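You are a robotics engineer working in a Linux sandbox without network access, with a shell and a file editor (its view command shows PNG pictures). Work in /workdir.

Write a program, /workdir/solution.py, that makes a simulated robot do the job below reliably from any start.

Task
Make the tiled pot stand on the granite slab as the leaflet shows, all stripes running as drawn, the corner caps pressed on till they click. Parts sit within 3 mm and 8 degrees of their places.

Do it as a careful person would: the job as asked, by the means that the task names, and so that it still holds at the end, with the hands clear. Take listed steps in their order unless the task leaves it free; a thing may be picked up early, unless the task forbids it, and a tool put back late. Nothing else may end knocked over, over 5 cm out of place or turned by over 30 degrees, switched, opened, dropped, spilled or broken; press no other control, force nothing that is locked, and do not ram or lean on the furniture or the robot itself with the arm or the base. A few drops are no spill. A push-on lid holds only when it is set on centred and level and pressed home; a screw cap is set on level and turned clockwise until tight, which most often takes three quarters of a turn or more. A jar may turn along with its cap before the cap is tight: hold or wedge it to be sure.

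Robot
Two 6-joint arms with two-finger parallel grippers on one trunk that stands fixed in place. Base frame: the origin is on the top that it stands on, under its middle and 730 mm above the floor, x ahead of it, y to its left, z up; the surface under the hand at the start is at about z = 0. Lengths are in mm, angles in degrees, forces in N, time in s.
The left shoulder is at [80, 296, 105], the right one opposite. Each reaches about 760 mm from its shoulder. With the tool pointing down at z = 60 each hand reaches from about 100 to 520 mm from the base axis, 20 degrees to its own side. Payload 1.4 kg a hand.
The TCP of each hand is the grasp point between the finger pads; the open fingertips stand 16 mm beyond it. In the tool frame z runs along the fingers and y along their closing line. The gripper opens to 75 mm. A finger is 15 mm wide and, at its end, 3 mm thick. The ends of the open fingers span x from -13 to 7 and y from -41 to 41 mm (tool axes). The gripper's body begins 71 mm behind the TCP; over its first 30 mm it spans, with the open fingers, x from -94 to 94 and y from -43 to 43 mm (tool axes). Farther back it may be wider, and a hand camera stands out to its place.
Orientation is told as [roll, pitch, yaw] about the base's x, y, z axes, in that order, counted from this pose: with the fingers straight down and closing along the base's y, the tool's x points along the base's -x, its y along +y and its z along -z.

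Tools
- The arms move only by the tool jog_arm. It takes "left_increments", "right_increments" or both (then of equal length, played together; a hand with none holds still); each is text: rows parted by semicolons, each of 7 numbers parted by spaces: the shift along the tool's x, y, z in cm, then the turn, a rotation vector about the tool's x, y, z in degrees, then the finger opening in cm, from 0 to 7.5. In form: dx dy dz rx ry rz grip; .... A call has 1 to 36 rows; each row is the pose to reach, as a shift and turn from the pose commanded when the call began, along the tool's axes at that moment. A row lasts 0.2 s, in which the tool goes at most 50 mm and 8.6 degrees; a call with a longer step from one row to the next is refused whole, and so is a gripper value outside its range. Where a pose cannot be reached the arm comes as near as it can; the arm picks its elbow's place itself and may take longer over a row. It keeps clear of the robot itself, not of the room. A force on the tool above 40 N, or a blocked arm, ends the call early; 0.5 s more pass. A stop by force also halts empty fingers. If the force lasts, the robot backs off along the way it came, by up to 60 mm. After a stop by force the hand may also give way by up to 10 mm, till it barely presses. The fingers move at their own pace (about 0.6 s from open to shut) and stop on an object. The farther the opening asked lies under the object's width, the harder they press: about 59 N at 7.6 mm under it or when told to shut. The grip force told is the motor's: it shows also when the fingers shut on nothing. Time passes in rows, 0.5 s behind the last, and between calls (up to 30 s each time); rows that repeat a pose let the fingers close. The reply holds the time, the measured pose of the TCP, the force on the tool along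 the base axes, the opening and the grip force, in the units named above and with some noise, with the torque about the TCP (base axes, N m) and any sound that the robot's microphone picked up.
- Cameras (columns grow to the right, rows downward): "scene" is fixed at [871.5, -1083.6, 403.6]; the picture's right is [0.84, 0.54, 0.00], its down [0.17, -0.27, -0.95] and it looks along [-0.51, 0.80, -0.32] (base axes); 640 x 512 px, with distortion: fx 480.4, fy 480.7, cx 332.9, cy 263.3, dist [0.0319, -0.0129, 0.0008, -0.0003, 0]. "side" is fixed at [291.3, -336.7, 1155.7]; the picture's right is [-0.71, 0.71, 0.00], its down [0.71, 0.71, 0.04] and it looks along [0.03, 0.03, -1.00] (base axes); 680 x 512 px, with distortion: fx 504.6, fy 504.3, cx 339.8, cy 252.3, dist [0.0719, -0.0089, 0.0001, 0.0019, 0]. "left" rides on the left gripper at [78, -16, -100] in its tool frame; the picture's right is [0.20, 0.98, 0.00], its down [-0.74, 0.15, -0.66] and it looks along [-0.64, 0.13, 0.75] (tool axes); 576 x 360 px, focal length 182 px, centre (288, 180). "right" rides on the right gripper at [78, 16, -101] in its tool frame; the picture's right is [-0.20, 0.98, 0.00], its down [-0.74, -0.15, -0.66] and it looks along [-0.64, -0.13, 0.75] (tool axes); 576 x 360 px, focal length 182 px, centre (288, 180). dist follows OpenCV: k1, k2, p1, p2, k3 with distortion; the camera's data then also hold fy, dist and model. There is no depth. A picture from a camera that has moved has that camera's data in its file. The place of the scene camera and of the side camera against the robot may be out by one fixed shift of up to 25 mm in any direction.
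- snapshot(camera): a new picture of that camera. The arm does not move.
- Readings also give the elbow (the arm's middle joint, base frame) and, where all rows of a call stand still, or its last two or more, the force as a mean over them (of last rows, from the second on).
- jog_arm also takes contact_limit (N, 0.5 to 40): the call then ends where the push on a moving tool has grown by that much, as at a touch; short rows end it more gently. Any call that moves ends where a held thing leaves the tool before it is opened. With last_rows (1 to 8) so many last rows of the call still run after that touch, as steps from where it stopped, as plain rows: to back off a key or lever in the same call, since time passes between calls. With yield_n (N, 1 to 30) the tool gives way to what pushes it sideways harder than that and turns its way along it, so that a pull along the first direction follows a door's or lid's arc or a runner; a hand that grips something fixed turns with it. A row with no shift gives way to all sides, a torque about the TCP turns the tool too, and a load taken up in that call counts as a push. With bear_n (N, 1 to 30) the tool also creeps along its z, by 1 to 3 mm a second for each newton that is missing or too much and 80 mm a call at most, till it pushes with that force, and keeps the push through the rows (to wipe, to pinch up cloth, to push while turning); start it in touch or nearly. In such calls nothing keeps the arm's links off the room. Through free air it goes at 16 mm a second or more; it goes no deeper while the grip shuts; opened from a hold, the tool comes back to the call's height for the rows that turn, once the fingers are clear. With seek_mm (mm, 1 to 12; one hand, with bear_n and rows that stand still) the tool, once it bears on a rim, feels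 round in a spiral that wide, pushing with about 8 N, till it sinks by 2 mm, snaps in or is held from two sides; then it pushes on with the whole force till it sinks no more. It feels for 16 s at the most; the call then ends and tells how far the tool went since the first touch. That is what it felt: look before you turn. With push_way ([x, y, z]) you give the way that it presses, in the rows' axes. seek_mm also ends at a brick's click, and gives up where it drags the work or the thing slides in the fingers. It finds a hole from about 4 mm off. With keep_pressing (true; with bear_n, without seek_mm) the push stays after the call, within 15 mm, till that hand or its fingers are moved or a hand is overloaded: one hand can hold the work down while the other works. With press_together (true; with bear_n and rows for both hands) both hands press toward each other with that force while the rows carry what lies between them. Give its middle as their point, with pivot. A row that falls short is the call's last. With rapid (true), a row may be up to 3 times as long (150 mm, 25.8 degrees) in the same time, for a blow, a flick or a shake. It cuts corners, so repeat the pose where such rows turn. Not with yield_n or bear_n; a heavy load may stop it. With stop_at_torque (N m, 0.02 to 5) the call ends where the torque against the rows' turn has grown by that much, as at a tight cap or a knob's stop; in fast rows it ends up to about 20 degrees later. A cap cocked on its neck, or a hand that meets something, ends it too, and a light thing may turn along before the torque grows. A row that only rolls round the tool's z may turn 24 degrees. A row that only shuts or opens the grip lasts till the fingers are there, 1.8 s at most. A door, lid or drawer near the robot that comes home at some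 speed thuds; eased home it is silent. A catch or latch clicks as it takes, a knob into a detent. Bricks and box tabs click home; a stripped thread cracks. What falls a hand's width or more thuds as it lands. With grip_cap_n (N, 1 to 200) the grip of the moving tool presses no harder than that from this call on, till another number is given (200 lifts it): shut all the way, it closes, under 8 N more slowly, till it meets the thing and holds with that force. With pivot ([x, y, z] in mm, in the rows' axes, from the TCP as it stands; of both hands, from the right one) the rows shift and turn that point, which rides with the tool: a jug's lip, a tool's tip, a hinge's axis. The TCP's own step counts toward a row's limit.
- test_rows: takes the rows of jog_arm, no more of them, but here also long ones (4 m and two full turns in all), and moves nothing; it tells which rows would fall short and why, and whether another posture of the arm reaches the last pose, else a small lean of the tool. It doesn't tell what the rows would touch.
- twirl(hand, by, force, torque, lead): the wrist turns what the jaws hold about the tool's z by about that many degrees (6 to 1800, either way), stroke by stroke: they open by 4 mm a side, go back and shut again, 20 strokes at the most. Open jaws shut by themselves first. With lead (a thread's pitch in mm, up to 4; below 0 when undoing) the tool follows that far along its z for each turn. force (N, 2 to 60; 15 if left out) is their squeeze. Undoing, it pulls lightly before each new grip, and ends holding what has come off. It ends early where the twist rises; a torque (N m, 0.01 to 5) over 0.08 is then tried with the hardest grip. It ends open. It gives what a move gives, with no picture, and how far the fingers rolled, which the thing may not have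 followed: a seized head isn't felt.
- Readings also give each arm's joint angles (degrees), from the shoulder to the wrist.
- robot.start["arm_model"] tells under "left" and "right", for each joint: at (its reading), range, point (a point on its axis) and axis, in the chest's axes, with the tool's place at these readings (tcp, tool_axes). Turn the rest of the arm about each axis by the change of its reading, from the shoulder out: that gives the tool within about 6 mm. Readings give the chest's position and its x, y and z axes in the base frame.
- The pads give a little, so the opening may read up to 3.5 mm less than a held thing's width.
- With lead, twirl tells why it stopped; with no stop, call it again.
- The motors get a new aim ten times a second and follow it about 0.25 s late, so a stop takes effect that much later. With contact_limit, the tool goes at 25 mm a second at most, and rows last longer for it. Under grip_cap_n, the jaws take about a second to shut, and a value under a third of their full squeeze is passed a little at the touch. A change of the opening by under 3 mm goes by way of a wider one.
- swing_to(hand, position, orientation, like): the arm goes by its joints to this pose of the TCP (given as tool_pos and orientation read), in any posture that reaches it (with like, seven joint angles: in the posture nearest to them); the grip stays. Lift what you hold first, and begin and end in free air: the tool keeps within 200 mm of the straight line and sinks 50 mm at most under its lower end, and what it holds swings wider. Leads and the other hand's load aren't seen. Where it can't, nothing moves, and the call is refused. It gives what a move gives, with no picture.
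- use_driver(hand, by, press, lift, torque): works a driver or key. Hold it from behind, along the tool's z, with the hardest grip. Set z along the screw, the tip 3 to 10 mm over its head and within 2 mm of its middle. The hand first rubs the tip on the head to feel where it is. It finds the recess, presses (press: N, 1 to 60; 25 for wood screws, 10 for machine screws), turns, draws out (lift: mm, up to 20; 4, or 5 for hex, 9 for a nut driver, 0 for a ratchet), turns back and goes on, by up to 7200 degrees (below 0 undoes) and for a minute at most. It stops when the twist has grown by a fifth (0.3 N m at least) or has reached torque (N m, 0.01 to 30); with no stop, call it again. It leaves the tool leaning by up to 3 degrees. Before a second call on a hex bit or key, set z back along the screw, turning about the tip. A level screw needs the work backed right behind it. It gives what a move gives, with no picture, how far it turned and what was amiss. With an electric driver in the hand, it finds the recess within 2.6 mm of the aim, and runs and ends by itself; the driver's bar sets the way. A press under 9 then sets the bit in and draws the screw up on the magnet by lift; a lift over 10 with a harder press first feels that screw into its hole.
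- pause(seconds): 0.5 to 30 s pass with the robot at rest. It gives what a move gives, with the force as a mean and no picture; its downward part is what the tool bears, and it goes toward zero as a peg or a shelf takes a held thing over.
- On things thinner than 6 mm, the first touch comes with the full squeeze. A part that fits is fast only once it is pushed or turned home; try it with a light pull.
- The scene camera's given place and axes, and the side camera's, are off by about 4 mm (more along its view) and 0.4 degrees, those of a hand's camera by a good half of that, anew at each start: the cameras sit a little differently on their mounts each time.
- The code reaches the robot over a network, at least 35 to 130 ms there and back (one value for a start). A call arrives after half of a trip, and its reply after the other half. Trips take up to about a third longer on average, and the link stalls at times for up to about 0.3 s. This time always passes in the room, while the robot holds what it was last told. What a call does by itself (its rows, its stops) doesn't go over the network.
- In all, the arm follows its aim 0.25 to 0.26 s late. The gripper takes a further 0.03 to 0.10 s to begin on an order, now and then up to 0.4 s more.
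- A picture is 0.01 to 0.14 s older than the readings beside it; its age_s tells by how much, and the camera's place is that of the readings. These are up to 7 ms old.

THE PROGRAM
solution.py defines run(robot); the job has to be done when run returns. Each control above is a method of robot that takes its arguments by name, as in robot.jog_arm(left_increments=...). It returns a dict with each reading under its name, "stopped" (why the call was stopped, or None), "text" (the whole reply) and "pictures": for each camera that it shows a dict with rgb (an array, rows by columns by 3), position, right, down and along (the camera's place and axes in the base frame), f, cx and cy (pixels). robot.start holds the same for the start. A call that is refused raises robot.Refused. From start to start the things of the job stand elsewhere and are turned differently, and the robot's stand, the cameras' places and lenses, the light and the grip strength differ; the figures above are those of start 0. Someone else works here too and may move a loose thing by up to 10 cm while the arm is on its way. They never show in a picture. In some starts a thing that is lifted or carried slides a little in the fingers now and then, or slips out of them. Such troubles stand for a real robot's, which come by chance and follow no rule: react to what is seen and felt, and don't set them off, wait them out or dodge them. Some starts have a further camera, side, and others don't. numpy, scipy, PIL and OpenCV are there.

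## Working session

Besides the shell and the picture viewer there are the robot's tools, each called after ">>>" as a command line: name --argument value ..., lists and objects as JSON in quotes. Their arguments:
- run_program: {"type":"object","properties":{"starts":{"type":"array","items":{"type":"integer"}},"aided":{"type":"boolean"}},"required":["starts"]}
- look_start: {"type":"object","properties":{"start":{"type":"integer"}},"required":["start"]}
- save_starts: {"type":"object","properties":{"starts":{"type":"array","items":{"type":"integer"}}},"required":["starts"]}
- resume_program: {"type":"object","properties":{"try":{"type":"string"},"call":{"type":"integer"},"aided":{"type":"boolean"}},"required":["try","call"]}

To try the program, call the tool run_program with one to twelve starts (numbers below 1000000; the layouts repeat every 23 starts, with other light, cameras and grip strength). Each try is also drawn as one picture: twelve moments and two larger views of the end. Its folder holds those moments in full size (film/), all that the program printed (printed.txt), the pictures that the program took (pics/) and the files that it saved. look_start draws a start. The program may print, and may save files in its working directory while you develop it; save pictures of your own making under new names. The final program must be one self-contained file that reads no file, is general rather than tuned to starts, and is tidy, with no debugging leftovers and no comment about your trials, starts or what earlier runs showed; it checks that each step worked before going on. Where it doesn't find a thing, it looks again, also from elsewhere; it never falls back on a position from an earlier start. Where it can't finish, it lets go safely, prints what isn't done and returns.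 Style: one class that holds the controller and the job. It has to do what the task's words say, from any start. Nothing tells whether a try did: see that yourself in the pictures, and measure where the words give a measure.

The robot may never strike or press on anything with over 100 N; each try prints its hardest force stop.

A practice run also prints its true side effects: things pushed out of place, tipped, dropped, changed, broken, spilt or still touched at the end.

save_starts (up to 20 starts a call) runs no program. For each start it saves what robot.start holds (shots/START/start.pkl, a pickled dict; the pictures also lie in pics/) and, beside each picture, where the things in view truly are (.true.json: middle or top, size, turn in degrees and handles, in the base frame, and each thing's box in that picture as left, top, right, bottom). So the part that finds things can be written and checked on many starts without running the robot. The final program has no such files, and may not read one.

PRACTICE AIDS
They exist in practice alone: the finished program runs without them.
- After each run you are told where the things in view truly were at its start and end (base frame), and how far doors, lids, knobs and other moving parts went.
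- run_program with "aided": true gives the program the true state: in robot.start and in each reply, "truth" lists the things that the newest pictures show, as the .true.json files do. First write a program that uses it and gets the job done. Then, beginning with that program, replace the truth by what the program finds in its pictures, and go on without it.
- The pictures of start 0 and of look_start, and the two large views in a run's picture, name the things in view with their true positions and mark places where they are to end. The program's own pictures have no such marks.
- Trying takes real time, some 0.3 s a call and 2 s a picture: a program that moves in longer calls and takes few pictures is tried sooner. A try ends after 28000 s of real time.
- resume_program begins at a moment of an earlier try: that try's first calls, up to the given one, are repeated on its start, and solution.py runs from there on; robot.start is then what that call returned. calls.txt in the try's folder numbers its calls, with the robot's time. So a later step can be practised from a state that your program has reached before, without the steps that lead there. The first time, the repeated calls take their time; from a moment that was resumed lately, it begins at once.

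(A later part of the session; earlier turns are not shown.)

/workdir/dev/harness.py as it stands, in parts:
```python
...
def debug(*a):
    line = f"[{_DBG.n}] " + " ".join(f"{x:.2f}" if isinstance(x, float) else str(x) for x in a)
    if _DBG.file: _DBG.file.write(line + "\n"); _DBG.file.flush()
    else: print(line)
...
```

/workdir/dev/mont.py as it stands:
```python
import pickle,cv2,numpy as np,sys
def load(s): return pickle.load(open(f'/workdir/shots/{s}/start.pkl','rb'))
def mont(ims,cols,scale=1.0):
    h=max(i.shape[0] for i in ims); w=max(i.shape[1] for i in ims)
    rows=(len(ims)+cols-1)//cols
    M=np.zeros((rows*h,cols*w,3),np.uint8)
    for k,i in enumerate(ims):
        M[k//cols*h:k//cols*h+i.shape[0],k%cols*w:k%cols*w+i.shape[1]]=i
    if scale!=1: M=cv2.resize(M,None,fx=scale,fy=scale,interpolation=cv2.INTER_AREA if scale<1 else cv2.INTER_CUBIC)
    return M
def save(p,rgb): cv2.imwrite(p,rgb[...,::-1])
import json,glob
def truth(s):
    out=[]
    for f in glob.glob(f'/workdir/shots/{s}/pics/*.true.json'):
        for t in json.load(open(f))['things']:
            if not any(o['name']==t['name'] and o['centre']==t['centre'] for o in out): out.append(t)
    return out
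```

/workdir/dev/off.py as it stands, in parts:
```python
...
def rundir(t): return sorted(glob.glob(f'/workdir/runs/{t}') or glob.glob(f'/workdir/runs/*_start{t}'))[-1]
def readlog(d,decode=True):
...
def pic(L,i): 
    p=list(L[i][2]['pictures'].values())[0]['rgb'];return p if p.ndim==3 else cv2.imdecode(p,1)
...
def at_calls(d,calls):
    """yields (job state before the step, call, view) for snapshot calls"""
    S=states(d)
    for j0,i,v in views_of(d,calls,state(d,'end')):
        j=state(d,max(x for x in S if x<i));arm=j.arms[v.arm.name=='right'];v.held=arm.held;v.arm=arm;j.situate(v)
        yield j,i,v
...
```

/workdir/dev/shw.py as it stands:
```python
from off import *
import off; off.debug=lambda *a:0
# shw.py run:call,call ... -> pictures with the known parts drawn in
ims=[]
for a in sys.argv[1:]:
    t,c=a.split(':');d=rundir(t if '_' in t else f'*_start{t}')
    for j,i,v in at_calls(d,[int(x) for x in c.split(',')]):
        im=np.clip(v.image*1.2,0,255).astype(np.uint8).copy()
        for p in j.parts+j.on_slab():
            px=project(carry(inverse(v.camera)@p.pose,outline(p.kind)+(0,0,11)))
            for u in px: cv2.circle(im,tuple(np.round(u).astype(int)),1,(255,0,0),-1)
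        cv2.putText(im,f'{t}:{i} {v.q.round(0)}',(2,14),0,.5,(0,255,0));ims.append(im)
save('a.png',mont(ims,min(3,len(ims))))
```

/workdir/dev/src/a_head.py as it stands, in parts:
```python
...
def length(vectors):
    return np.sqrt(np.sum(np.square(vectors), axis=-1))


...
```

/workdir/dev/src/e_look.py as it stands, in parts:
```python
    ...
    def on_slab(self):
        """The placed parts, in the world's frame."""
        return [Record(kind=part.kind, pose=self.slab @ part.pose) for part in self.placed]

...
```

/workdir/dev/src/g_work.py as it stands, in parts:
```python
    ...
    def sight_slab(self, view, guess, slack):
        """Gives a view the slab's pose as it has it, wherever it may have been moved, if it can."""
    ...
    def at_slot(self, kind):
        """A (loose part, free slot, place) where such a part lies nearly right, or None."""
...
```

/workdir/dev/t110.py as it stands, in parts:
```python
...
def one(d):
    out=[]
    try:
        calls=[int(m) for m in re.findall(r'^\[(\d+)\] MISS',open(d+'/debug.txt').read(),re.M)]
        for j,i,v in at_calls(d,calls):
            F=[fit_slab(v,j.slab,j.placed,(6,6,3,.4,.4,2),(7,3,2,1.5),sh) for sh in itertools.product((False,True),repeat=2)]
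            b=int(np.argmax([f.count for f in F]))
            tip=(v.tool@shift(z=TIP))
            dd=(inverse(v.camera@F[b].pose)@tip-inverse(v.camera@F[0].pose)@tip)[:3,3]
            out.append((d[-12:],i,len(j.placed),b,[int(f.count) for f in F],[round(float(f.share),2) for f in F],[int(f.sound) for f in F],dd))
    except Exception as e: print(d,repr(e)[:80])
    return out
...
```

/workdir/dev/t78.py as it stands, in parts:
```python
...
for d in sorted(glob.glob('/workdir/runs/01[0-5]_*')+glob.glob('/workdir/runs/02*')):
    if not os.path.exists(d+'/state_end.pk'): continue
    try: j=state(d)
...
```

```bash
cd /workdir/dev; cat src/b_vision.py
```

```text
def hand_mask(mount, opening):
    """1 where the camera sees past its own gripper."""
    mask = np.zeros(PICTURE, np.uint8)
    mask[3:-3, 3:-3] = 1
    fingers = project(carry(inverse(mount), finger_corners(opening)))
    for finger in fingers:
        for section in range(len(FINGER) - 1):
            fill_hull(mask, finger[section:section + 2].reshape(-1, 2), 0)
    body = [(x, y, z) for x in (-92, 12) for y in (-45, 45) for z in (-62, -100)]
    fill_hull(mask, project(carry(inverse(mount), np.array(body, float))), 0)
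    return cv2.erode(mask, np.ones((5, 5), np.uint8))


def finger_edges(opening):
    """The fingers' outline as their own camera sees it, in the tool frame."""
    edges = []
    for sign, finger in zip((1, -1), finger_corners(opening)):
        for start, end, dark in ((finger[0, 3], finger[1, 3], (0, -sign, 0)),
                                 (finger[1, 3], finger[2, 3], (0, -sign, 0)),
                                 (finger[0, 2], finger[0, 3], (0, 0, -1)),
                                 (finger[0, 2], finger[0, 0], (0, sign, 0)),
                                 (finger[0, 0], finger[1, 0], (0, sign, 0))):
            trim = 0.2 * (end - start)
            edges.append(straight_edge(start + trim, end - trim, dark, spacing=2))
    return np.vstack(edges)


def quarters(eye):
    """The four quarter turns, each with the eye as it is seen from the turned frame."""
    return [(turn, turn[:3, :3].T @ eye) for turn in spin(2, np.arange(4) * 90.0)]


def slab_edges(eye, shaded=(False, False), ribs=True):
    """The slab's rim and the sides of its ribs as they show to an eye in its frame.

    Of a side that faces the eye it is the foot that shows, but the top if that side is shaded.
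    """
    edges = []
    for (turn, (_, ahead, above)), dark in zip(quarters(eye), 2 * shaded):
        y, z = ((SLAB_HALF, SLAB_BOTTOM + BEVEL / 2) if ahead > SLAB_HALF and not dark
                else (SLAB_HALF - BEVEL, SLAB_TOP))
        lines = [straight_edge((-94, y, z), (94, y, z), (0, 1, 0), LIGHT, 5)]
        for rib, cell in itertools.product((-1.5, -0.5, 0.5, 1.5), (-1, 0, 1)) if ribs else ():
            slant = (rib * PITCH - ahead) / (above - SLAB_TOP)
            y, z = np.add((rib * PITCH, SLAB_TOP), max(RIB, key=lambda at: at[0] + slant * at[1]))
            lines.append(straight_edge((cell * PITCH - 18, y, z), (cell * PITCH + 18, y, z),
                                       (0, -1, 0), LIGHT, 6))
        edges.append(moved_edges(turn, np.vstack(lines)))
    return np.vstack(edges)


def part_edges(kind, eye, foot=False, inlaid=False):
    """A part's outline and stripes as they show to an eye in its frame.

    On the table its foot shows too; inlaid, a tile is brighter than the joints round it.
    """
    if kind == "cap":
        radius, toward = HALF[kind][0], np.arctan2(eye[1], eye[0])
        half = np.linspace(-1.35, 1.35, 14)
        sides = [straight_edge(radius * way + (0, 0, 2), radius * way + (0, 0, THICKNESS - 2),
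                               way, BRASS, 2)
                 for way in np.outer((1, -1), (-np.sin(toward), np.cos(toward), 0))]
        return np.vstack([round_edge((0, 0, THICKNESS), radius, toward + np.pi + half, 1, BRASS),
                          round_edge((0, 0, THICKNESS), radius + BEVEL, toward + half, 1, ANY),
                          round_edge((0, 0, 0), radius, toward + half, 1, BRASS), *sides])
    edges, bands, top = [], BANDS.get(kind, ()), THICKNESS - BEVEL / 2
    for index, (turn, (_, ahead, _)) in enumerate(quarters(eye)):
        along, out = HALF[kind][::-1] if index % 2 else HALF[kind]
        side = (ahead - out) * THICKNESS * FOCUS / length(eye) ** 2       # its breadth in pixels
        lines = [straight_edge((2 - along, out, z), (along - 2, out, z), (0, 1, 0),
                               LIGHT if inlaid and bands else ANY, 1.5 if along < 10 else 4)
                 for z, shows in ((top, not 0 < side < 2.5), (0, foot and side > 0)) if shows]
        for (limit, inner), (_, outer) in zip(bands, bands[1:]):
            if abs(inner - outer) > 0.25 and (kind == "centre" or index % 2 == 0):
                half = (limit if kind == "centre" else along) - 2
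                lines.append(straight_edge((-half, limit, THICKNESS), (half, limit, THICKNESS),
                                           (0, np.sign(inner - outer), 0), LIGHT, 4))
        if kind == "strip" and index % 2 == 0:
            angles = np.arange(18) * np.pi / 9
            lines.append(round_edge((DOWEL, 0, top), HOLE_RADIUS, angles, -1, ANY))
        edges += [moved_edges(turn, line) for line in lines]
    return np.vstack(edges)


def unhidden(eye, edges, parts):
    """Which edge samples none of these parts hides or crowds."""
    seen = np.ones(len(edges), bool)
    for part in parts:
        seen &= ~hidden(eye, edges[:, :3], part.pose, half_size(part.kind) + 1)
    return seen


def below(view, height):
    """The frame of a level plane, with its origin under the camera."""
    return shift(*view.camera[:2, 3], height)


def top_view(view, plane, scale, span):
    """The picture laid out on a frame's xy plane, span round its origin, and where it is valid."""
    steps = np.arange(-span, span, scale)
    x, y = np.meshgrid(steps, steps)
    pixels = project(carry(inverse(view.camera) @ plane, np.stack([x, y, 0 * x], axis=-1)))
    return sample(view.image, pixels), sample(view.clear, pixels) > 0.99


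def best_matches(image, patterns, floor, spacing, most):
    """Peaks of the correlation with any (pattern, mask), as (score, column, row, index).

    A little grain is added, lest blank areas match everything.
    """
    size = len(patterns[0][0])
    image = image + 0.01 * np.random.default_rng(0).standard_normal(image.shape, np.float32)
    scores = np.nan_to_num([cv2.matchTemplate(image, pattern, cv2.TM_CCOEFF_NORMED, mask=mask)
                            for pattern, mask in patterns], posinf=0, neginf=0)
    score = scores.max(axis=0)
    peaks = (score >= cv2.dilate(score, np.ones((spacing, spacing), np.uint8))) & (score > floor)
    found = [(score[row, column], column + size / 2 - 0.5, row + size / 2 - 0.5,
              scores[:, row, column].argmax()) for row, column in zip(*np.nonzero(peaks))]
    return sorted(found, reverse=True)[:most]


def turned_grid(half, scale, yaw):
    """x and y, in a turned frame, of the pixels of a square pattern."""
    steps = np.arange(-half, half + 0.01, scale, dtype=np.float32)
    x, y = np.meshgrid(steps, steps)
    cosine, sine = np.float32(np.cos(np.radians(yaw))), np.float32(np.sin(np.radians(yaw)))
    return x * cosine + y * sine, y * cosine - x * sine


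def fit_slab(view, guess, placed, spread, reaches, shaded=(False, False)):
    """Refines the slab's pose by its own edges and those of the parts placed on it.

    The fit is sound if the edges meet the picture's in both directions, at the rim and inside.
    """
    eye = (inverse(guess) @ view.camera)[:3, 3]
    groups, blockers = [(None, slab_edges(eye, shaded))], list(placed)
    for part in placed:
        if part.kind != "cap":
            own = part_edges(part.kind, carry(inverse(part.pose), eye[None])[0], inlaid=True)
            groups.append((part, moved_edges(part.pose, own)))
    if view.held is not None:
        blockers.append(Record(kind=view.held.kind,
                               pose=inverse(guess) @ view.tool @ view.held.pose))
    edges = np.vstack([own[unhidden(eye, own, [part for part in blockers if part is not owner])]
                       for owner, own in groups])
    fit = fit_pose(view, inverse(view.camera) @ guess, edges, spread, reaches)
    fit.sound = fit.count > 50
    if fit.sound:
        group = 2 * (np.abs(fit.edges[:, :2]).max(axis=1) > SLAB_HALF - 1) + (
            np.abs(fit.edges[:, 3]) > 0.7)
        fit.groups = [(int(np.sum(group == k)), round(float(fit.met[group == k].mean()), 2)) for k in range(4) if np.any(group == k)]  #dbg
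        fit.sound = all(fit.met[group == k].mean() > 0.5
                        for k in range(4) if np.sum(group == k) > 9)
    return fit


def refit_slab(view, guess, placed, slack):
    """The slab's best fit within slack of a guess, whichever of its sides may be shaded."""
    spread, reaches = (slack, slack, 1 + slack / 3, 0.4, 0.4, slack / 3), (slack + 1, 3, 2, 1.5)
    fit = fit_slab(view, guess, placed, spread, reaches)
    for shaded in ((True, True), (True, False), (False, True)):
        if fit.share < 0.94 or not fit.sound:
            other = fit_slab(view, guess, placed, spread, reaches, shaded)
            fit = other if other.count > 1.04 * fit.count else fit
    return fit


def slab_guesses(view, placed, yaws):
    """Yields rough poses of the slab: where a picture shows its dark grid, or a bright square."""
    scale, span = 5.0, 620
    top, valid = top_view(view, below(view, SLAB_TOP), scale, span)
    grey = top.mean(axis=2)
    grey[~valid] = np.median(grey[valid])
    closed = cv2.morphologyEx(grey, cv2.MORPH_CLOSE, np.ones((5, 5), np.uint8))
    lines = cv2.GaussianBlur(np.minimum(1 - grey / (closed + 1), 0.3) * valid, (0, 0), 0.8)
    grids, squares = [], []
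    for yaw in yaws:
        x, y = np.abs(turned_grid(100, scale, yaw))
        beside = np.minimum(*np.abs(np.abs(np.array([x, y]) - PITCH) - PITCH / 2))
        beside = np.maximum(beside, np.maximum(x, y) - 1.5 * PITCH)
        grids.append((np.float32(np.exp(-(beside / 8) ** 2)), None))
        x, y = turned_grid(150, scale, yaw)
        points = np.stack([x, y, 0 * x + SLAB_TOP + 1], axis=-1)
        bright = np.maximum(np.abs(x), np.abs(y)) < SLAB_HALF
        for part in placed:
            if part.kind == "strip":
                bright &= box_distance(points, part.pose, half_size("strip")) > 0
        squares.append((np.float32(bright), None))
    matches = best_matches(lines, grids, 0.3, 9, 3) + best_matches(grey / 50, squares, 0.4, 15, 3)
    for _, column, row, index in matches:
        yield below(view, 0) @ flat(scale * column - span, scale * row - span, yaws[index])


def find_slab(view, placed=(), yaws=np.arange(0, 90, 7.5), least=120):
    """Finds the slab anywhere in a picture, from a rough place of the camera."""
    fits, spread = [], (30, 30, 25, 4, 4, 10)
    for guess in slab_guesses(view, placed, yaws):
        pose = inverse(view.camera) @ guess
        rim = fit_pose(view, pose, slab_edges(inverse(pose)[:3, 3], ribs=False), spread,
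                       (14, 10, 6, 4))
        fits += [fit_slab(view, start, placed, spread, (8, 6, 4, 3, 2, 1.5))
                 for start in (guess, view.camera @ rim.pose)]
    fits = [fit for fit in fits if fit.count > least and fit.share > (0.65 if placed else 0.8)
            and lean(view.camera @ fit.pose) < 10]
    return max(fits, key=lambda fit: fit.count, default=None)


def find_leaflet(views, slab, least):
    """The leaflet's frame, from its bright foot of known width on the dark table."""
    scale, yaws = 5.0, np.arange(-70, 70.1, 2.0)
    x, y = np.meshgrid(np.arange(0, 1100, scale), np.arange(-850, 850, scale))
    ground = np.stack([x, y, 0 * x], axis=-1)
    weight = np.full(x.shape, 1e-3)
    total = 0.5 * weight
    for view in views:
        seen = carry(inverse(view.camera), ground)
        pixels = project(seen)
        near = (sample(view.clear, pixels) > 0.99) * (300 / length(seen)) ** 4
        shade = sample(view.image, pixels).mean(axis=2) / view.table
        total += near * np.clip(2 * (shade - 1.25), 0, 1)
        weight += near
    bright = np.float32(total / weight)
    bright[box_distance(ground, slab, np.full(3, SLAB_HALF + 10)) <= 0] = 0
    scores = []
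    for yaw in yaws:
        depth, side = turned_grid(340, scale, yaw)
        side = np.abs(side) - LEAFLET_HALF
        areas = ((1, (side < 0) & (depth > 0) & (depth < 35)),
                 (-1, (side < 60) & (depth < 0) & (depth > -35)),
                 (-0.4, (side > 0) & (side < 40) & (depth > 0) & (depth < 25)),
                 (-0.6, (side > 20) & (side < 100) & (depth > 0) & (depth < 120)))
        kernel = sum(sign * area / area.sum() for sign, area in areas)
        scores.append(cv2.filter2D(bright, -1, np.float32(kernel)))
    far = np.maximum(length(ground - slab[:3, 3]) - 350, 0)
    scores = (np.array(scores) - far / 1500) * (x > 250)
    index, row, column = np.unravel_index(scores.argmax(), scores.shape)
    debug("leaflet", x[row, column], y[row, column], yaws[index], float(scores.max()), float((scores * (np.hypot(x - x[row, column], y - y[row, column]) > 150)).max()))  #dbg
    return flat(x[row, column], y[row, column], yaws[index]) if scores.max() > least else None


@lru_cache(None)
def appearance(kind, yaw, scale, blur):
    """A part on the table as seen from above, with each pixel's distance outside it."""
    half = np.ceil((1.2 * max(HALF[kind]) + 7) / scale) * scale
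    x, y = np.abs(turned_grid(half, scale / 2, yaw))
    out = (np.hypot(x, y) - HALF[kind][0] if kind == "cap"
           else np.maximum(x - HALF[kind][0], y - HALF[kind][1]))
    image = np.float32(out < 0)
    if kind in BANDS:
        limits, shades = np.transpose(BANDS[kind] + ((np.inf, TABLE_SHADE),))
        across = np.where((out > 0) | (kind == "centre"), np.maximum(x, y), y)
        image = np.float32(shades[np.searchsorted(limits, across)])
    return cv2.GaussianBlur(image, (0, 0), 2 * blur / scale)[::2, ::2].copy(), out[::2, ::2]


def stand_out(view, kind, colours):
    """The colour feature in which a kind of part differs most from the table."""
    red, green, blue = np.moveaxis(colours / view.tint / view.table, -1, 0)
    if kind == "cap":
        return np.float32(np.clip((red + green) / 2 - 1.4 * blue, 0, 0.6))
    if kind == "strip":
        return np.float32(np.clip((red - green) / (red + green + 0.3) - 0.01, 0, 0.11))
    return np.float32(np.minimum((red + green + blue) / 3, 5))


def resemblance(view, kind, pose, strict=False):
    """How well the picture shows a part of this kind at a pose in the camera's frame, 0 to 1.

    A strict judgement wants nearly all of the part in view, and in its usual colour.
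    """
    whole = 0.85 if strict else 0.2
    blur = round(max(1, 1.1 * length(pose[:3, 3]) / FOCUS))
    pattern, out = appearance(kind, 0, 1.5, blur)
    steps = 1.5 * (np.arange(len(out)) - len(out) // 2)
    x, y = np.meshgrid(steps, steps)
    upper, lower = (project(carry(pose, np.stack([x, y, 0 * x + z], axis=-1)))
                    for z in (THICKNESS, 0))
    colours, clear = sample(view.image, upper), sample(view.clear, upper) > 0.99
    inside, ring = clear & (out < -2), clear & (out > 3) & (out < 9)
    if inside.sum() < whole * np.sum(out < -2) or not ring.any():
        return 0.0
    value = stand_out(view, kind, colours)
    red, green, blue = colours[inside].mean(axis=0) / view.tint / view.table
    view.colour = (float((red - blue) / (red + blue)), float(green))  #dbg
    low, high, dark, bright = COLOURS[kind]
    if strict and not (low < (red - blue) / (red + blue + 1e-6) < high and dark < green < bright):
        return 0.0
    if kind in BANDS:
        shading = np.linalg.qr(np.c_[x[inside], y[inside], np.ones(inside.sum())])[0]
        seen, drawn = (one[inside] - shading @ (one[inside] @ shading) for one in (value, pattern))
        return seen @ drawn / (length(seen) * length(drawn) + 1e-9)
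    limit = max(np.median(value[inside]) / 2, 0.2 if kind == "cap" else 0.015)
    beside = np.minimum(value, stand_out(view, kind, sample(view.image, lower))) < limit
    ends = [beside[ring & (sign * x > HALF[kind][0])] for sign in (1, -1)]
    unseen = 0.6 if strict else 0.8
    free = min(np.mean(zone) if len(zone) else unseen for zone in [beside[ring]] + ends)
    return np.mean(value[inside] > limit) * min(1, 0.3 + free)


def match_holes(view, pose, slack):
    """A strip's pose in the camera's frame, moved so that its holes meet the picture's; or None."""
    along = np.arange(-86.0, 87)
    lines = np.stack(np.broadcast_arrays(along[:, None], (0, 6, -6), THICKNESS), axis=-1)
    pixels = project(carry(pose, lines))
    middle, *sides = np.moveaxis(sample(view.image, pixels), 1, 0)
    contrast = np.min([length(middle - side) / (length(side) + 5) for side in sides], axis=0)
    contrast *= (sample(view.clear, pixels) > 0.99).all(axis=1)
    contrast = np.minimum(contrast, 0.4)
    plain, holes = np.convolve(contrast, np.ones(7) / 7, "same"), {}
    for place in (DOWEL, -DOWEL):
        peak = np.argmax(plain * (np.abs(along - place) < slack))
        if plain[peak] > 0.14:
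            near = np.abs(along - along[peak]) < 7
            holes[place] = np.average(along, weights=contrast ** 2 * near)
    if not holes:
        return None
    top = pose @ shift(x=np.mean([seen - place for place, seen in holes.items()]), z=THICKNESS)
    if len(holes) == 2:
        top[:3, 3] *= 2 * DOWEL / (holes[DOWEL] - holes[-DOWEL])
    return top @ shift(z=-THICKNESS)


def fit_part(view, kind, guess, spread, reaches=(5, 3, 2, 1.5), others=(), strict=False,
             pivot=np.eye(4)):
    """Refines a part's world pose; the result tells how well the picture bears it out.

    spread counts along and about the axes of the pivot, a pose in the part's frame.
    """
    edges = part_edges(kind, (inverse(guess) @ view.camera)[:3, 3], guess[2, 3] < 8, bool(others))
    edges = edges[unhidden(view.camera[:3, 3], moved_edges(guess, edges), others)]
    edges, prior = moved_edges(inverse(pivot), edges), inverse(view.camera) @ guess @ pivot
    start, holed = prior, True
    if kind == "strip":
        start = fit_pose(view, prior, edges, np.multiply(spread, (0.01, 1, 0.01, 0.01, 0.01, 1)),
                         reaches).pose
        matched = match_holes(view, start @ inverse(pivot), 5 * spread[0])
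        holed = matched is not None
        start, reaches = matched @ pivot if holed else start, (4, 3, 2, 1.5)
    fit = fit_pose(view, prior, edges, spread, reaches, start)
    pose = fit.pose @ inverse(pivot)
    part = loose_part(kind, view.camera @ pose, FOCUS / length(pose[:3, 3]))
    part.share, part.holed = fit.share, holed
    part.likeness = holed * resemblance(view, kind, pose, strict)
    tumbled = kind == "cap" and part.sharpness > 0.8 and part.likeness > 0.87     # any side up
    part.outlined = fit.share > (0.3 if tumbled else 0.45)
    return part


def find_parts(view, plane, span, only=None, slant=False):
    """The parts that lie on a frame's xy plane, or at some slant to it, within span of its origin.

    A kind that is sought alone may be partly hidden.
    """
    found = []
    spread = (6, 6, 8, 6, 6, 6) if slant else (6, 6, 1.5, 0.3, 0.3, 6)
    for kinds, scale, step in ((TILES, 2.5, 10), (("cap",), 2.5, 180), (("strip",), 3.5, 4)):
        if only and only not in kinds:
            continue
        top, valid = top_view(view, plane @ shift(z=THICKNESS), scale, span)
        image = stand_out(view, kinds[0], top)
        if only == "strip":                        # its flanks would make it look broader
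            foot, shown = top_view(view, plane, scale, span)
            image[shown] = np.minimum(image, stand_out(view, only, foot))[shown]
        image[~valid] = kinds is TILES
        choices = [(kind, yaw) for kind in ([only] if only else kinds)
                   for yaw in range(0, 90 if kind == "centre" else 180, step)]
        border = 12 if "strip" in kinds else 0 if only in TILES else None
        patterns = [(pattern, None if border is None else np.float32(out < border))
                    for kind, yaw in choices for pattern, out in [appearance(kind, yaw, scale, 2)]]
        matches = best_matches(image, patterns, 0.5, int(25 / scale), span // 12)
        for score, column, row, index in matches:
            kind, yaw = choices[index]
            guess = plane @ flat(scale * column - span, scale * row - span, yaw)
            if kind in ("grey", "cream") and not slant:
                trials = [(kind, guess @ spin(2, turn)) for kind in TILES[1:] for turn in (0, 90)]
                kind, guess = max(trials, key=lambda trial: resemblance(
                    view, trial[0], inverse(view.camera) @ trial[1], strict=not only))
            part = fit_part(view, kind, guess, spread, (6, 4, 2.5, 1.5)[not only:], strict=not only)
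            part.colour = getattr(view, "colour", None)  #dbg
            if part.likeness > 0.72 and part.outlined and only in (None, kind):
                found.append(part)
            elif only == "strip" and not (slant or part.holed) and score > 0.62:
                found.append(loose_part(kind, guess, upright=True))
                found[-1].share, found[-1].likeness = score, 0  #dbg
    return found


def find_strays(view, slab, kind):
    """The caps or tiles of a kind that lie on the slab or lean on its rim, the clearest last."""
    half, ridge = HALF[kind][0], slab @ shift(z=SLAB_TOP + RIDGE)
    found = find_parts(view, ridge, 150 + int(1.2 * half), kind, slant=True)
    tilts = (10, 23, 36, 48, 60) if kind in TILES else ()
    for side, along, turn, tilt in itertools.product(range(0, 360, 90), (-75, 0, 75),
                                                     (-25, 0, 25), tilts):
        plane = ridge @ spin(2, side) @ flat(SLAB_HALF, along, turn) @ spin(1, tilt)
        eye = (inverse(plane) @ view.camera)[:3, 3]
        if eye[2] > 0.45 * length(eye) and length(eye) < 330:
            found += find_parts(view, plane @ shift(x=10), 45 + int(1.6 * half), kind, slant=True)
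    return sorted(found, key=lambda part: part.share + part.likeness)


def spare_brown(view, known):
    """A picture's evidence for a further strip: 1 on brown that no known part explains, 0 where
    one may or where the hand hides it, else -1."""
    brown = ((stand_out(view, "strip", view.image) > 0.03)
             & (stand_out(view, "cap", view.image) < 0.25)
             & (stand_out(view, "grey", view.image) < 1.7))
    explained = np.zeros(PICTURE, np.uint8)
    for part in known:
        corners = np.vstack([outline(part.kind) + (0, 0, z) for z in (0, THICKNESS)])
        seen = carry(inverse(view.camera) @ view.slab @ part.pose, corners)
        if seen[:, 2].min() > 5:
            fill_hull(explained, project(seen), 1)
    explained = cv2.dilate(explained, np.ones((3, 3), np.uint8))
    return cv2.GaussianBlur(np.float32(view.clear * (brown * (2.0 - explained) - 1)), (0, 0), 1)


def find_rod(views, known):
    """The rough pose of a further strip that lies anyhow on the slab, in the slab's frame; or None.

    It is the rod (x, y, z, yaw, pitch, roll) that best fits the spare brown of all views.
    """
    maps = [(inverse(view.camera) @ view.slab, spare_brown(view, known)) for view in views]
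    body = np.array(list(itertools.product(np.linspace(-75, 75, 9), (-7, 7), (-3.5, 3.5))))
    random = np.random.default_rng(0)
    rods = random.uniform((-180, -180, 10, 0, -15, 0), (180, 180, 45, 180, 15, 180), (30000, 6))
    for stride in np.geomspace(10, 0.5, 14):
        poses = spin(2, rods[:, 3]) @ spin(1, rods[:, 4])
        poses[:, :3, 3] = rods[:, :3]
        points = carry(poses @ spin(0, rods[:, 5]), body)
        scores = np.mean([sample(evidence, project(carry(slab, points))).mean(axis=1)
                          for slab, evidence in maps], axis=0)
        scores += np.minimum(points[..., 2].min(axis=1), 0) / 20         # the table bears it
        best = np.argsort(-scores)[:40]
        debug("rod", rods[best[0]], float(scores[best[0]])) if stride < 0.51 else 0  #dbg
        steps = stride * random.normal(size=(60, 40, 6)) * (1, 1, 0.5, 0.7, 0.5, 6)
        rods = (rods[best] + steps).reshape(-1, 6)
        rods[:, 4] = np.clip(rods[:, 4], -20, 20)
    return poses[best[0]] @ shift(z=-THICKNESS / 2) if scores[best[0]] > 0.15 else None


def cap_from_above(view, place):
    """The place, moved to the cap that lies near it, and whether that needs turning over.

    Seen from above, a cap on its rim is narrow, and one that is upside down shows its socket.
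    """
    scale, span = 0.5, 24
    top = top_view(view, shift(*place[:2, 3], THICKNESS - 1), scale, span)[0]
    brass = cv2.morphologyEx(np.uint8(stand_out(view, "cap", top) > 0.2), cv2.MORPH_OPEN,
                             np.ones((5, 5), np.uint8))
    if brass.sum() * scale ** 2 < 80:
        return place, False
    middle, sides, _ = cv2.minAreaRect(cv2.findNonZero(brass))
    radius = scale * length(np.dstack(np.indices(brass.shape)[::-1]) - middle)
    rim, socket = (np.median(top[np.abs(radius - ring) < 1, :2]) for ring in (6.5, 3.2))
    debug("from above", np.multiply(middle, scale) - span, np.multiply(sides, scale), float(socket / rim))  #dbg
    return (shift(*np.multiply(middle, scale) - span) @ place,
            scale * min(sides) < 15.5 or socket < 0.78 * rim)


def redness(view, pose):
    """How much the picture shows of a strip's colour where the top of one at this pose would be."""
    _, beside, above = (inverse(pose) @ view.camera)[:3, 3]
    if abs(beside) > 1.2 * (above - THICKNESS):      # one on the table beyond would look the same
        return 0.0
    points = np.array([(x, y, THICKNESS) for x in range(-70, 71, 10) for y in (-4, 4)])
    pixels = project(carry(inverse(view.camera) @ pose, points))
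    colours = sample(view.image, pixels)[sample(view.clear, pixels) > 0.99]
    return np.median(stand_out(view, "strip", colours)) if len(colours) > 10 else 0.0


def lines_up(view, part, others):
    """Whether most of what a view shows of a part lies on the same rays as these others."""
    eye, half = view.camera[:3, 3], HALF[part.kind][0]
    points = carry(part.pose, np.array([(x, 0, THICKNESS) for x in np.linspace(-half, half, 25)]))
    points = points[sample(view.clear, project(carry(inverse(view.camera), points))) > 0.99]
    covered = np.zeros(len(points), bool)
    for other in others:
        size = half_size(other.kind) + (4, 4, 0)
        covered |= hidden(eye, eye + 3 * (points - eye), other.pose, size)
    return 2 * covered.sum() > len(points)


def along_ray(view, pose, height):
    """The pose, moved to this height along the ray on which the view shows it."""
    ray = (pose @ shift(z=THICKNESS / 2) - view.camera)[:3, 3]
    return shift(*ray * (height - pose[2, 3]) / ray[2]) @ pose


def sharpness(arm, postures, points):
    """Pixels to the mm with which each posture's camera would show each point."""
    mask, sharp = hand_mask(arm.mount, arm.opening), []
    for first in range(0, len(postures), 200):
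        cameras = tool_pose(arm, postures[first:first + 200]) @ arm.mount
        seen = carry(inverse(cameras), points)
        distance = length(seen)
        rise = np.maximum(cameras[:, 2, 3:] - points[:, 2], 0) / distance
        clear = sample(mask, project(seen)) > 0.99
        sharp.append(np.float32(clear * FOCUS * np.sqrt(rise) / distance))
    return np.vstack(sharp)
```

```bash
cd /workdir/dev; cat off.py; ls ../runs/*/log.pk | wc -l; ls -la ../runs/*/log.pk | awk '{print $5,$9}' | tail -30; df -h /workdir | tail -1; cat ../runs/025_start243/printed.txt | tail
```

```text
# offline helpers: from off import *
import glob,pickle,sys,os,time
exec(''.join(open(f).read() for f in sorted(glob.glob('/workdir/dev/src/*.py')))+open('/workdir/dev/harness.py').read())
from mont import mont,save,truth
def rundir(t): return sorted(glob.glob(f'/workdir/runs/{t}') or glob.glob(f'/workdir/runs/*_start{t}'))[-1]
def readlog(d,decode=True):
    L=[];f=open(d+'/log.pk','rb')
    while True:
        try: n,k,r=pickle.load(f)
        except Exception: break
        if isinstance(r,dict) and decode:
            for p in r['pictures'].values(): p['rgb']=cv2.imdecode(p['rgb'],1)
        L.append((n,k,r))
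    return L
class End(BaseException): pass
class Replay:
    class Refused(Exception): pass
    def __init__(s,d,until=10**9): s.L=readlog(d,False);s.start=s.L[0][2];s.i=0;s.until=until
    def __getattr__(s,n):
        def f(**k):
            s.i+=1;_DBG.n=s.i
            if s.i>=len(s.L) or s.i>s.until: raise End
            m,kk,r=s.L[s.i]
            if m!=n: print('diverged',s.i,m,n);raise End
            if isinstance(r,str): raise s.Refused(r)
            r=dict(r);r['pictures']={c:dict(p,rgb=cv2.imdecode(p['rgb'],1)) for c,p in r['pictures'].items()}
            return r
        return f
def campose(p):
    T=shift(*p['position']);T[:3,:3]=Rotation.from_matrix(np.array([p['right'],p['down'],p['along']]).T).as_matrix();return T
def dots(im,px,c,s=1):
    for u in px.reshape(-1,2):
        x,y=np.round((u+.5)*s-.5).astype(int)
        if 0<=x<im.shape[1] and 0<=y<im.shape[0]: im[y,x]=c
def state(d,name='end'):
    j=PotStandBuilder.__new__(PotStandBuilder);j.__dict__.update(pickle.load(open(f'{d}/state_{name}.pk','rb')));upgrade(j);return j
import re
KN={'brass corner cap':'cap','walnut edge strip':'strip','brown centre tile':'centre','grey striped tile':'grey','cream striped tile':'cream','granite slab':'slab'}
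def world_truth(s,j):
    T=truth(s%23);S=[t for t in T if 'slab' in t['name']][0];A=flat(*S['centre'][:2],S['yaw'])
    A=A@spin(2,90*round((heading(j.slab)-heading(A))/90));M=j.slab@inverse(A)
    return [(KN[t['name']],M@flat(*t['centre'][:2],t['yaw'])) for t in T if t['name'] in KN and 'slab' not in t['name']]
def thaw(j,v):
    v.image=v.image.astype(np.float32);j.situate(v);return v
def pic(L,i): 
    p=list(L[i][2]['pictures'].values())[0]['rgb'];return p if p.ndim==3 else cv2.imdecode(p,1)
def zoom(L,calls,box=(215,110,365,230),s=2.5,cols=3,f='a.png'):
    ims=[]
    for i in calls:
        im=cv2.resize(pic(L,i)[box[1]:box[3],box[0]:box[2]],None,fx=s,fy=s,interpolation=cv2.INTER_CUBIC);cv2.putText(im,str(i),(2,14),0,.5,(0,255,0));ims.append(im)
    save(f,mont(ims,cols))
def views_of(d,calls=None,j=None):
    """re-creates views from a log; yields (i, name, reply or view)"""
    R=Replay(d);j=j or PotStandBuilder(R);j.robot=R;j.read(R.start)
    for i,(n,k,r) in enumerate(R.L):
        if i==0 or isinstance(r,str): continue
        if n=='snapshot':
            if k['camera'] in SIDES and (calls is None or i in calls): R.i=i-1;yield j,i,j.look(j.arms[k['camera']=='right'])
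        elif 'clock' in r: j.read(r)
def states(d): return sorted(int(re.findall(r'_(\d+)\.pk',f)[0]) for f in glob.glob(d+'/state_*.pk') if re.findall(r'_(\d+)\.pk',f))
def at_calls(d,calls):
    """yields (job state before the step, call, view) for snapshot calls"""
    S=states(d)
    for j0,i,v in views_of(d,calls,state(d,'end')):
        j=state(d,max(x for x in S if x<i));arm=j.arms[v.arm.name=='right'];v.held=arm.held;v.arm=arm;j.situate(v)
        yield j,i,v
def overlay(v,fits,box=(188,70,388,230),s=4):
    im=cv2.resize(np.clip(v.image*1.3,0,255).astype(np.uint8),None,fx=s,fy=s,interpolation=cv2.INTER_CUBIC)
    for P,e,met in fits:
        for u,m in zip(project(carry(P,e[:,:3])),met): cv2.circle(im,tuple(np.round((u+.5)*s-.5).astype(int)),1,(0,255,0) if m else (255,0,0),-1)
    return im[box[1]*s:box[3]*s,box[0]*s:box[2]*s]
53
27787599 ../runs/014_start51/log.pk
30723414 ../runs/015_start69/log.pk
40389069 ../runs/015_start71/log.pk
40411367 ../runs/015_start73/log.pk
31122762 ../runs/015_start74/log.pk
34783564 ../runs/015_start76/log.pk
28475067 ../runs/015_start78/log.pk
72442 ../runs/016_start78/log.pk
615676 ../runs/017_start72/log.pk
616385 ../runs/018_start72/log.pk
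330112 ../runs/019_start72/log.pk
36338821 ../runs/020_start108/log.pk
39952712 ../runs/021_start124/log.pk
40562021 ../runs/022_start148/log.pk
38691903 ../runs/022_start152/log.pk
23192168 ../runs/023_start194/log.pk
28124299 ../runs/023_start198/log.pk
32053249 ../runs/023_start206/log.pk
44779125 ../runs/025_start234/log.pk
50269329 ../runs/025_start235/log.pk
49472281 ../runs/025_start236/log.pk
42361226 ../runs/025_start238/log.pk
37871101 ../runs/025_start239/log.pk
47915022 ../runs/025_start240/log.pk
46370431 ../runs/025_start241/log.pk
40285346 ../runs/025_start242/log.pk
47136651 ../runs/025_start243/log.pk
48222983 ../runs/025_start245/log.pk
59154395 ../runs/025_start246/log.pk
46588601 ../runs/025_start251/log.pk
/dev/vda        252G  5.7G   76G   7% /
```

```bash
cd /workdir/dev; python3 shw.py 025_start243:148,150,153,155,158,434,436,438
```

```text
(no output)
```

View /workdir/dev/a.png

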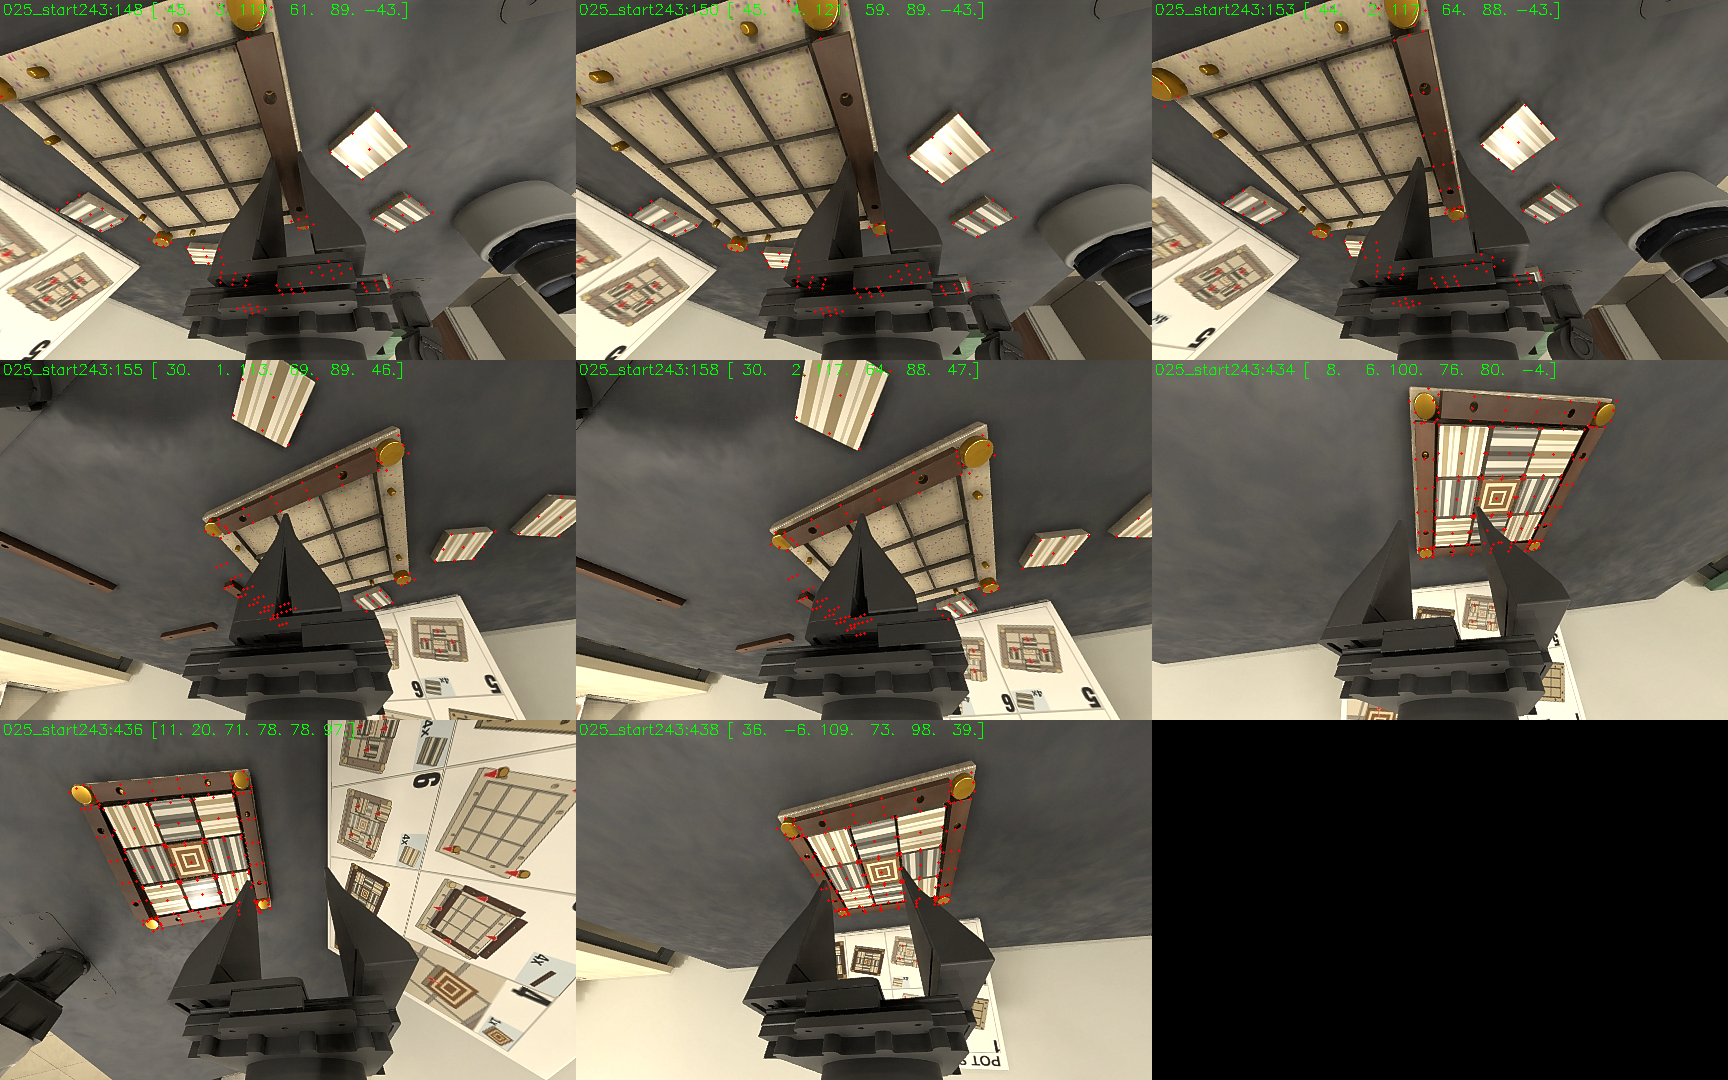

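```bash
cd /workdir/dev; cat > t111.py <<'E'
from off import *
L=readlog(rundir('025_start243'),False)
ims=[]
for i,box in ((153,(240,0,340,75)),(153,(255,165,355,240)),(155,(190,125,290,200)),(155,(320,60,420,135)),(434,(245,10,345,85)),(434,(345,15,445,90)),(438,(190,65,290,140)),(438,(315,30,415,105))):
    im=cv2.resize(pic(L,i)[box[1]:box[3],box[0]:box[2]],None,fx=4,fy=4,interpolation=cv2.INTER_CUBIC);cv2.putText(im,str(i),(2,14),0,.5,(0,255,0));ims.append(im)
save('a.png',mont(ims,4))
E
python3 t111.py
```

```text
(no output)
```

View /workdir/dev/a.png

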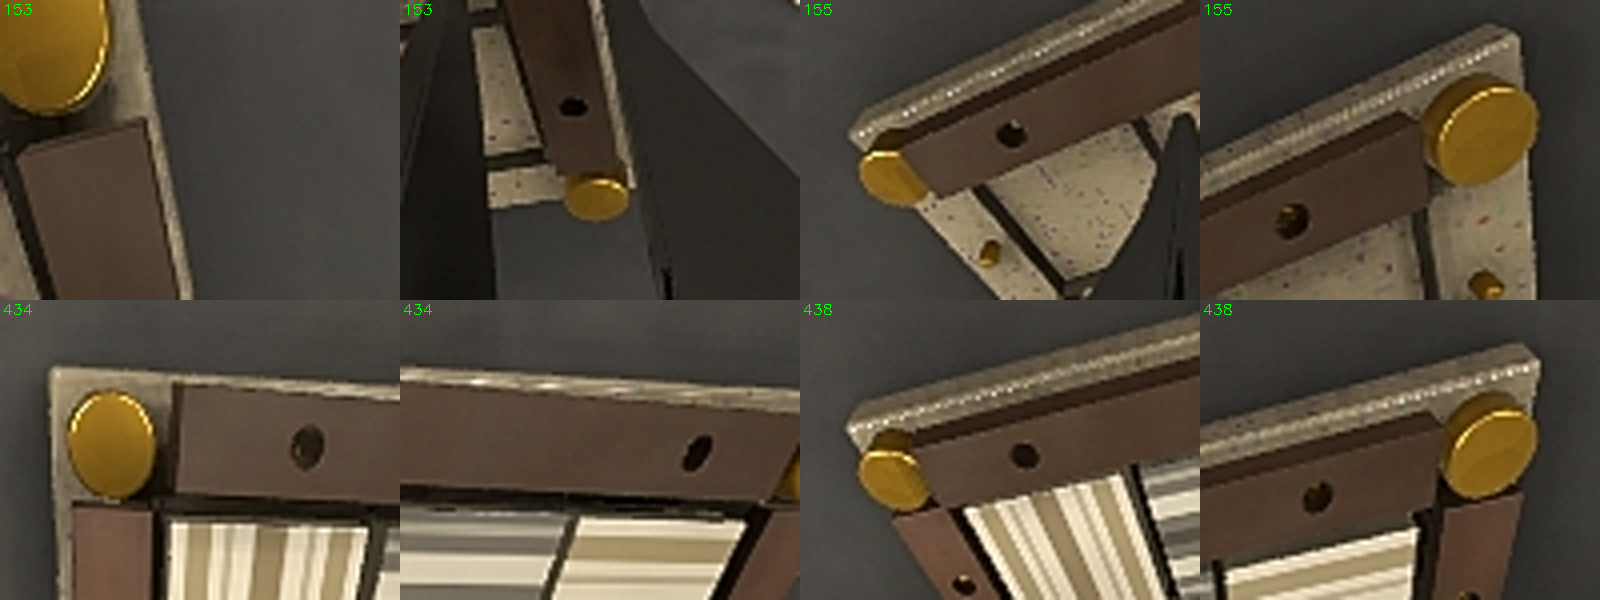

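```bash
cd /workdir/dev; cat harness.py; cat > t112.py <<'E'
from off import *
import off; off.debug=lambda *a:0
out=[]
for d in sorted(glob.glob('/workdir/runs/02[0-5]_start*')):
    if not os.path.exists(d+'/log.pk') or not os.path.exists(d+'/state_end.pk'): continue
    calls=sorted({int(re.match(r'\[(\d+)',l)[1]) for l in open(d+'/debug.txt') if 'JUDGE strip' in l})
    if d.endswith('243'): calls+= [155,170,177,194,201,211,218]
    try:
      for j,i,v in at_calls(d,calls):
        n=j.at_slot('strip')
        if not j.sight_slab(v,j.slab,6): continue
        todo=[(n[2],'new')] if n else []
        if not n or d.endswith('243'): todo+=[(p.pose,'old') for p in j.placed if p.kind=='strip']
        for place,tag in todo:
            goal=v.slab@place
            others=[p for p in j.on_slab() if length((p.pose-goal)[:2,3])>10]
            w=Record(image=v.image,clear=v.clear,camera=v.camera,tint=v.tint,table=v.table,slab=v.slab)
            out.append((d[-12:],i,tag,place,w,others))
    except Exception as e: print(d,repr(e))
pickle.dump(out,open('strips.pkl','wb'));print(len(out))
E
time python3 t112.py; ls -la strips.pkl
```

```text
# ======================= dev harness
import pickle as _pk, time as _time, traceback as _tb, os as _os
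np.set_printoptions(precision=2, suppress=True, linewidth=200)
_DBG = Record(n=0, file=None, log=[], clock=0)
LIMIT = 2000; PATIENCE = 24
def debug(*a):
    line = f"[{_DBG.n}] " + " ".join(f"{x:.2f}" if isinstance(x, float) else str(x) for x in a)
    if _DBG.file: _DBG.file.write(line + "\n"); _DBG.file.flush()
    else: print(line)
class DevLimit(BaseException): pass
class Logged:
    def __init__(s, robot):
        s.r = robot; s.Refused = robot.Refused; s.start = robot.start; s.f = open('log.pk', 'wb')
        _DBG.file = open('debug.txt', 'w'); s.put('start', {}, robot.start)
    def put(s, n, k, r):
        if isinstance(r, dict):
            r = dict(r); r['pictures'] = {c: {a: (cv2.imencode('.png', b)[1] if a == 'rgb' else b) for a, b in p.items()} for c, p in r.get('pictures', {}).items()}
        _pk.dump((n, k, r), s.f); s.f.flush()
    def __getattr__(s, n):
        def f(**k):
            _DBG.n += 1
            try: r = getattr(s.r, n)(**k)
            except s.Refused as e:
                s.put(n, k, str(e)); debug('refused', n, str(e)[:200]); raise
            s.put(n, k, r)
            if r.get('clock', 0) > LIMIT: raise DevLimit('dev limit')
            return r
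        return f
def keep(job, name):
    if _DBG.file: _pk.dump({k: v for k, v in job.__dict__.items() if k != 'robot' and not callable(v)}, open(f'state_{name}.pk', 'wb'))
def upgrade(j):
    for k, v in dict(clicks=0, fetches=0, lost=None, interest=np.ones(2211), footing=list(FEET)).items(): j.__dict__.setdefault(k, v)
    for p in j.parts: p.__dict__.setdefault('nudges', 0); p.__dict__.setdefault("inserted", False); p.__dict__.setdefault("upright", False); p.__dict__.setdefault("rough", False)
    for a in j.arms:
        if a.held is not None:
            for k, v in dict(width=width(a.held.kind), rough=False, grasp=inverse(a.held.pose)).items(): a.held.__dict__.setdefault(k, v)
    j.lookouts = lookout_postures()
def restore(job, path):
    r = job.robot; job.__dict__.update(_pk.load(open(path, 'rb'))); job.robot = r; job.__dict__.pop('views', None); upgrade(job)
    if 'clock' in r.start: job.read(r.start)
    for a in job.arms: a.unsure = True
    job.survey = lambda: None
def main(job): job.work()
def run(robot):
    job = PotStandBuilder(Logged(robot)); t = _time.process_time()
    try: main(job)
    except (Exception, DevLimit): print(_tb.format_exc()[-700:]); debug(_tb.format_exc())
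    keep(job, 'end'); debug('cpu', _time.process_time() - t, 'rss', __import__('resource').getrusage(0).ru_maxrss // 1024)
209
-rw-r--r-- 1 agent agent 84301366 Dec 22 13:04 strips.pkl
real	0m12.759s
user	0m12.042s
sys	0m0.855s
```

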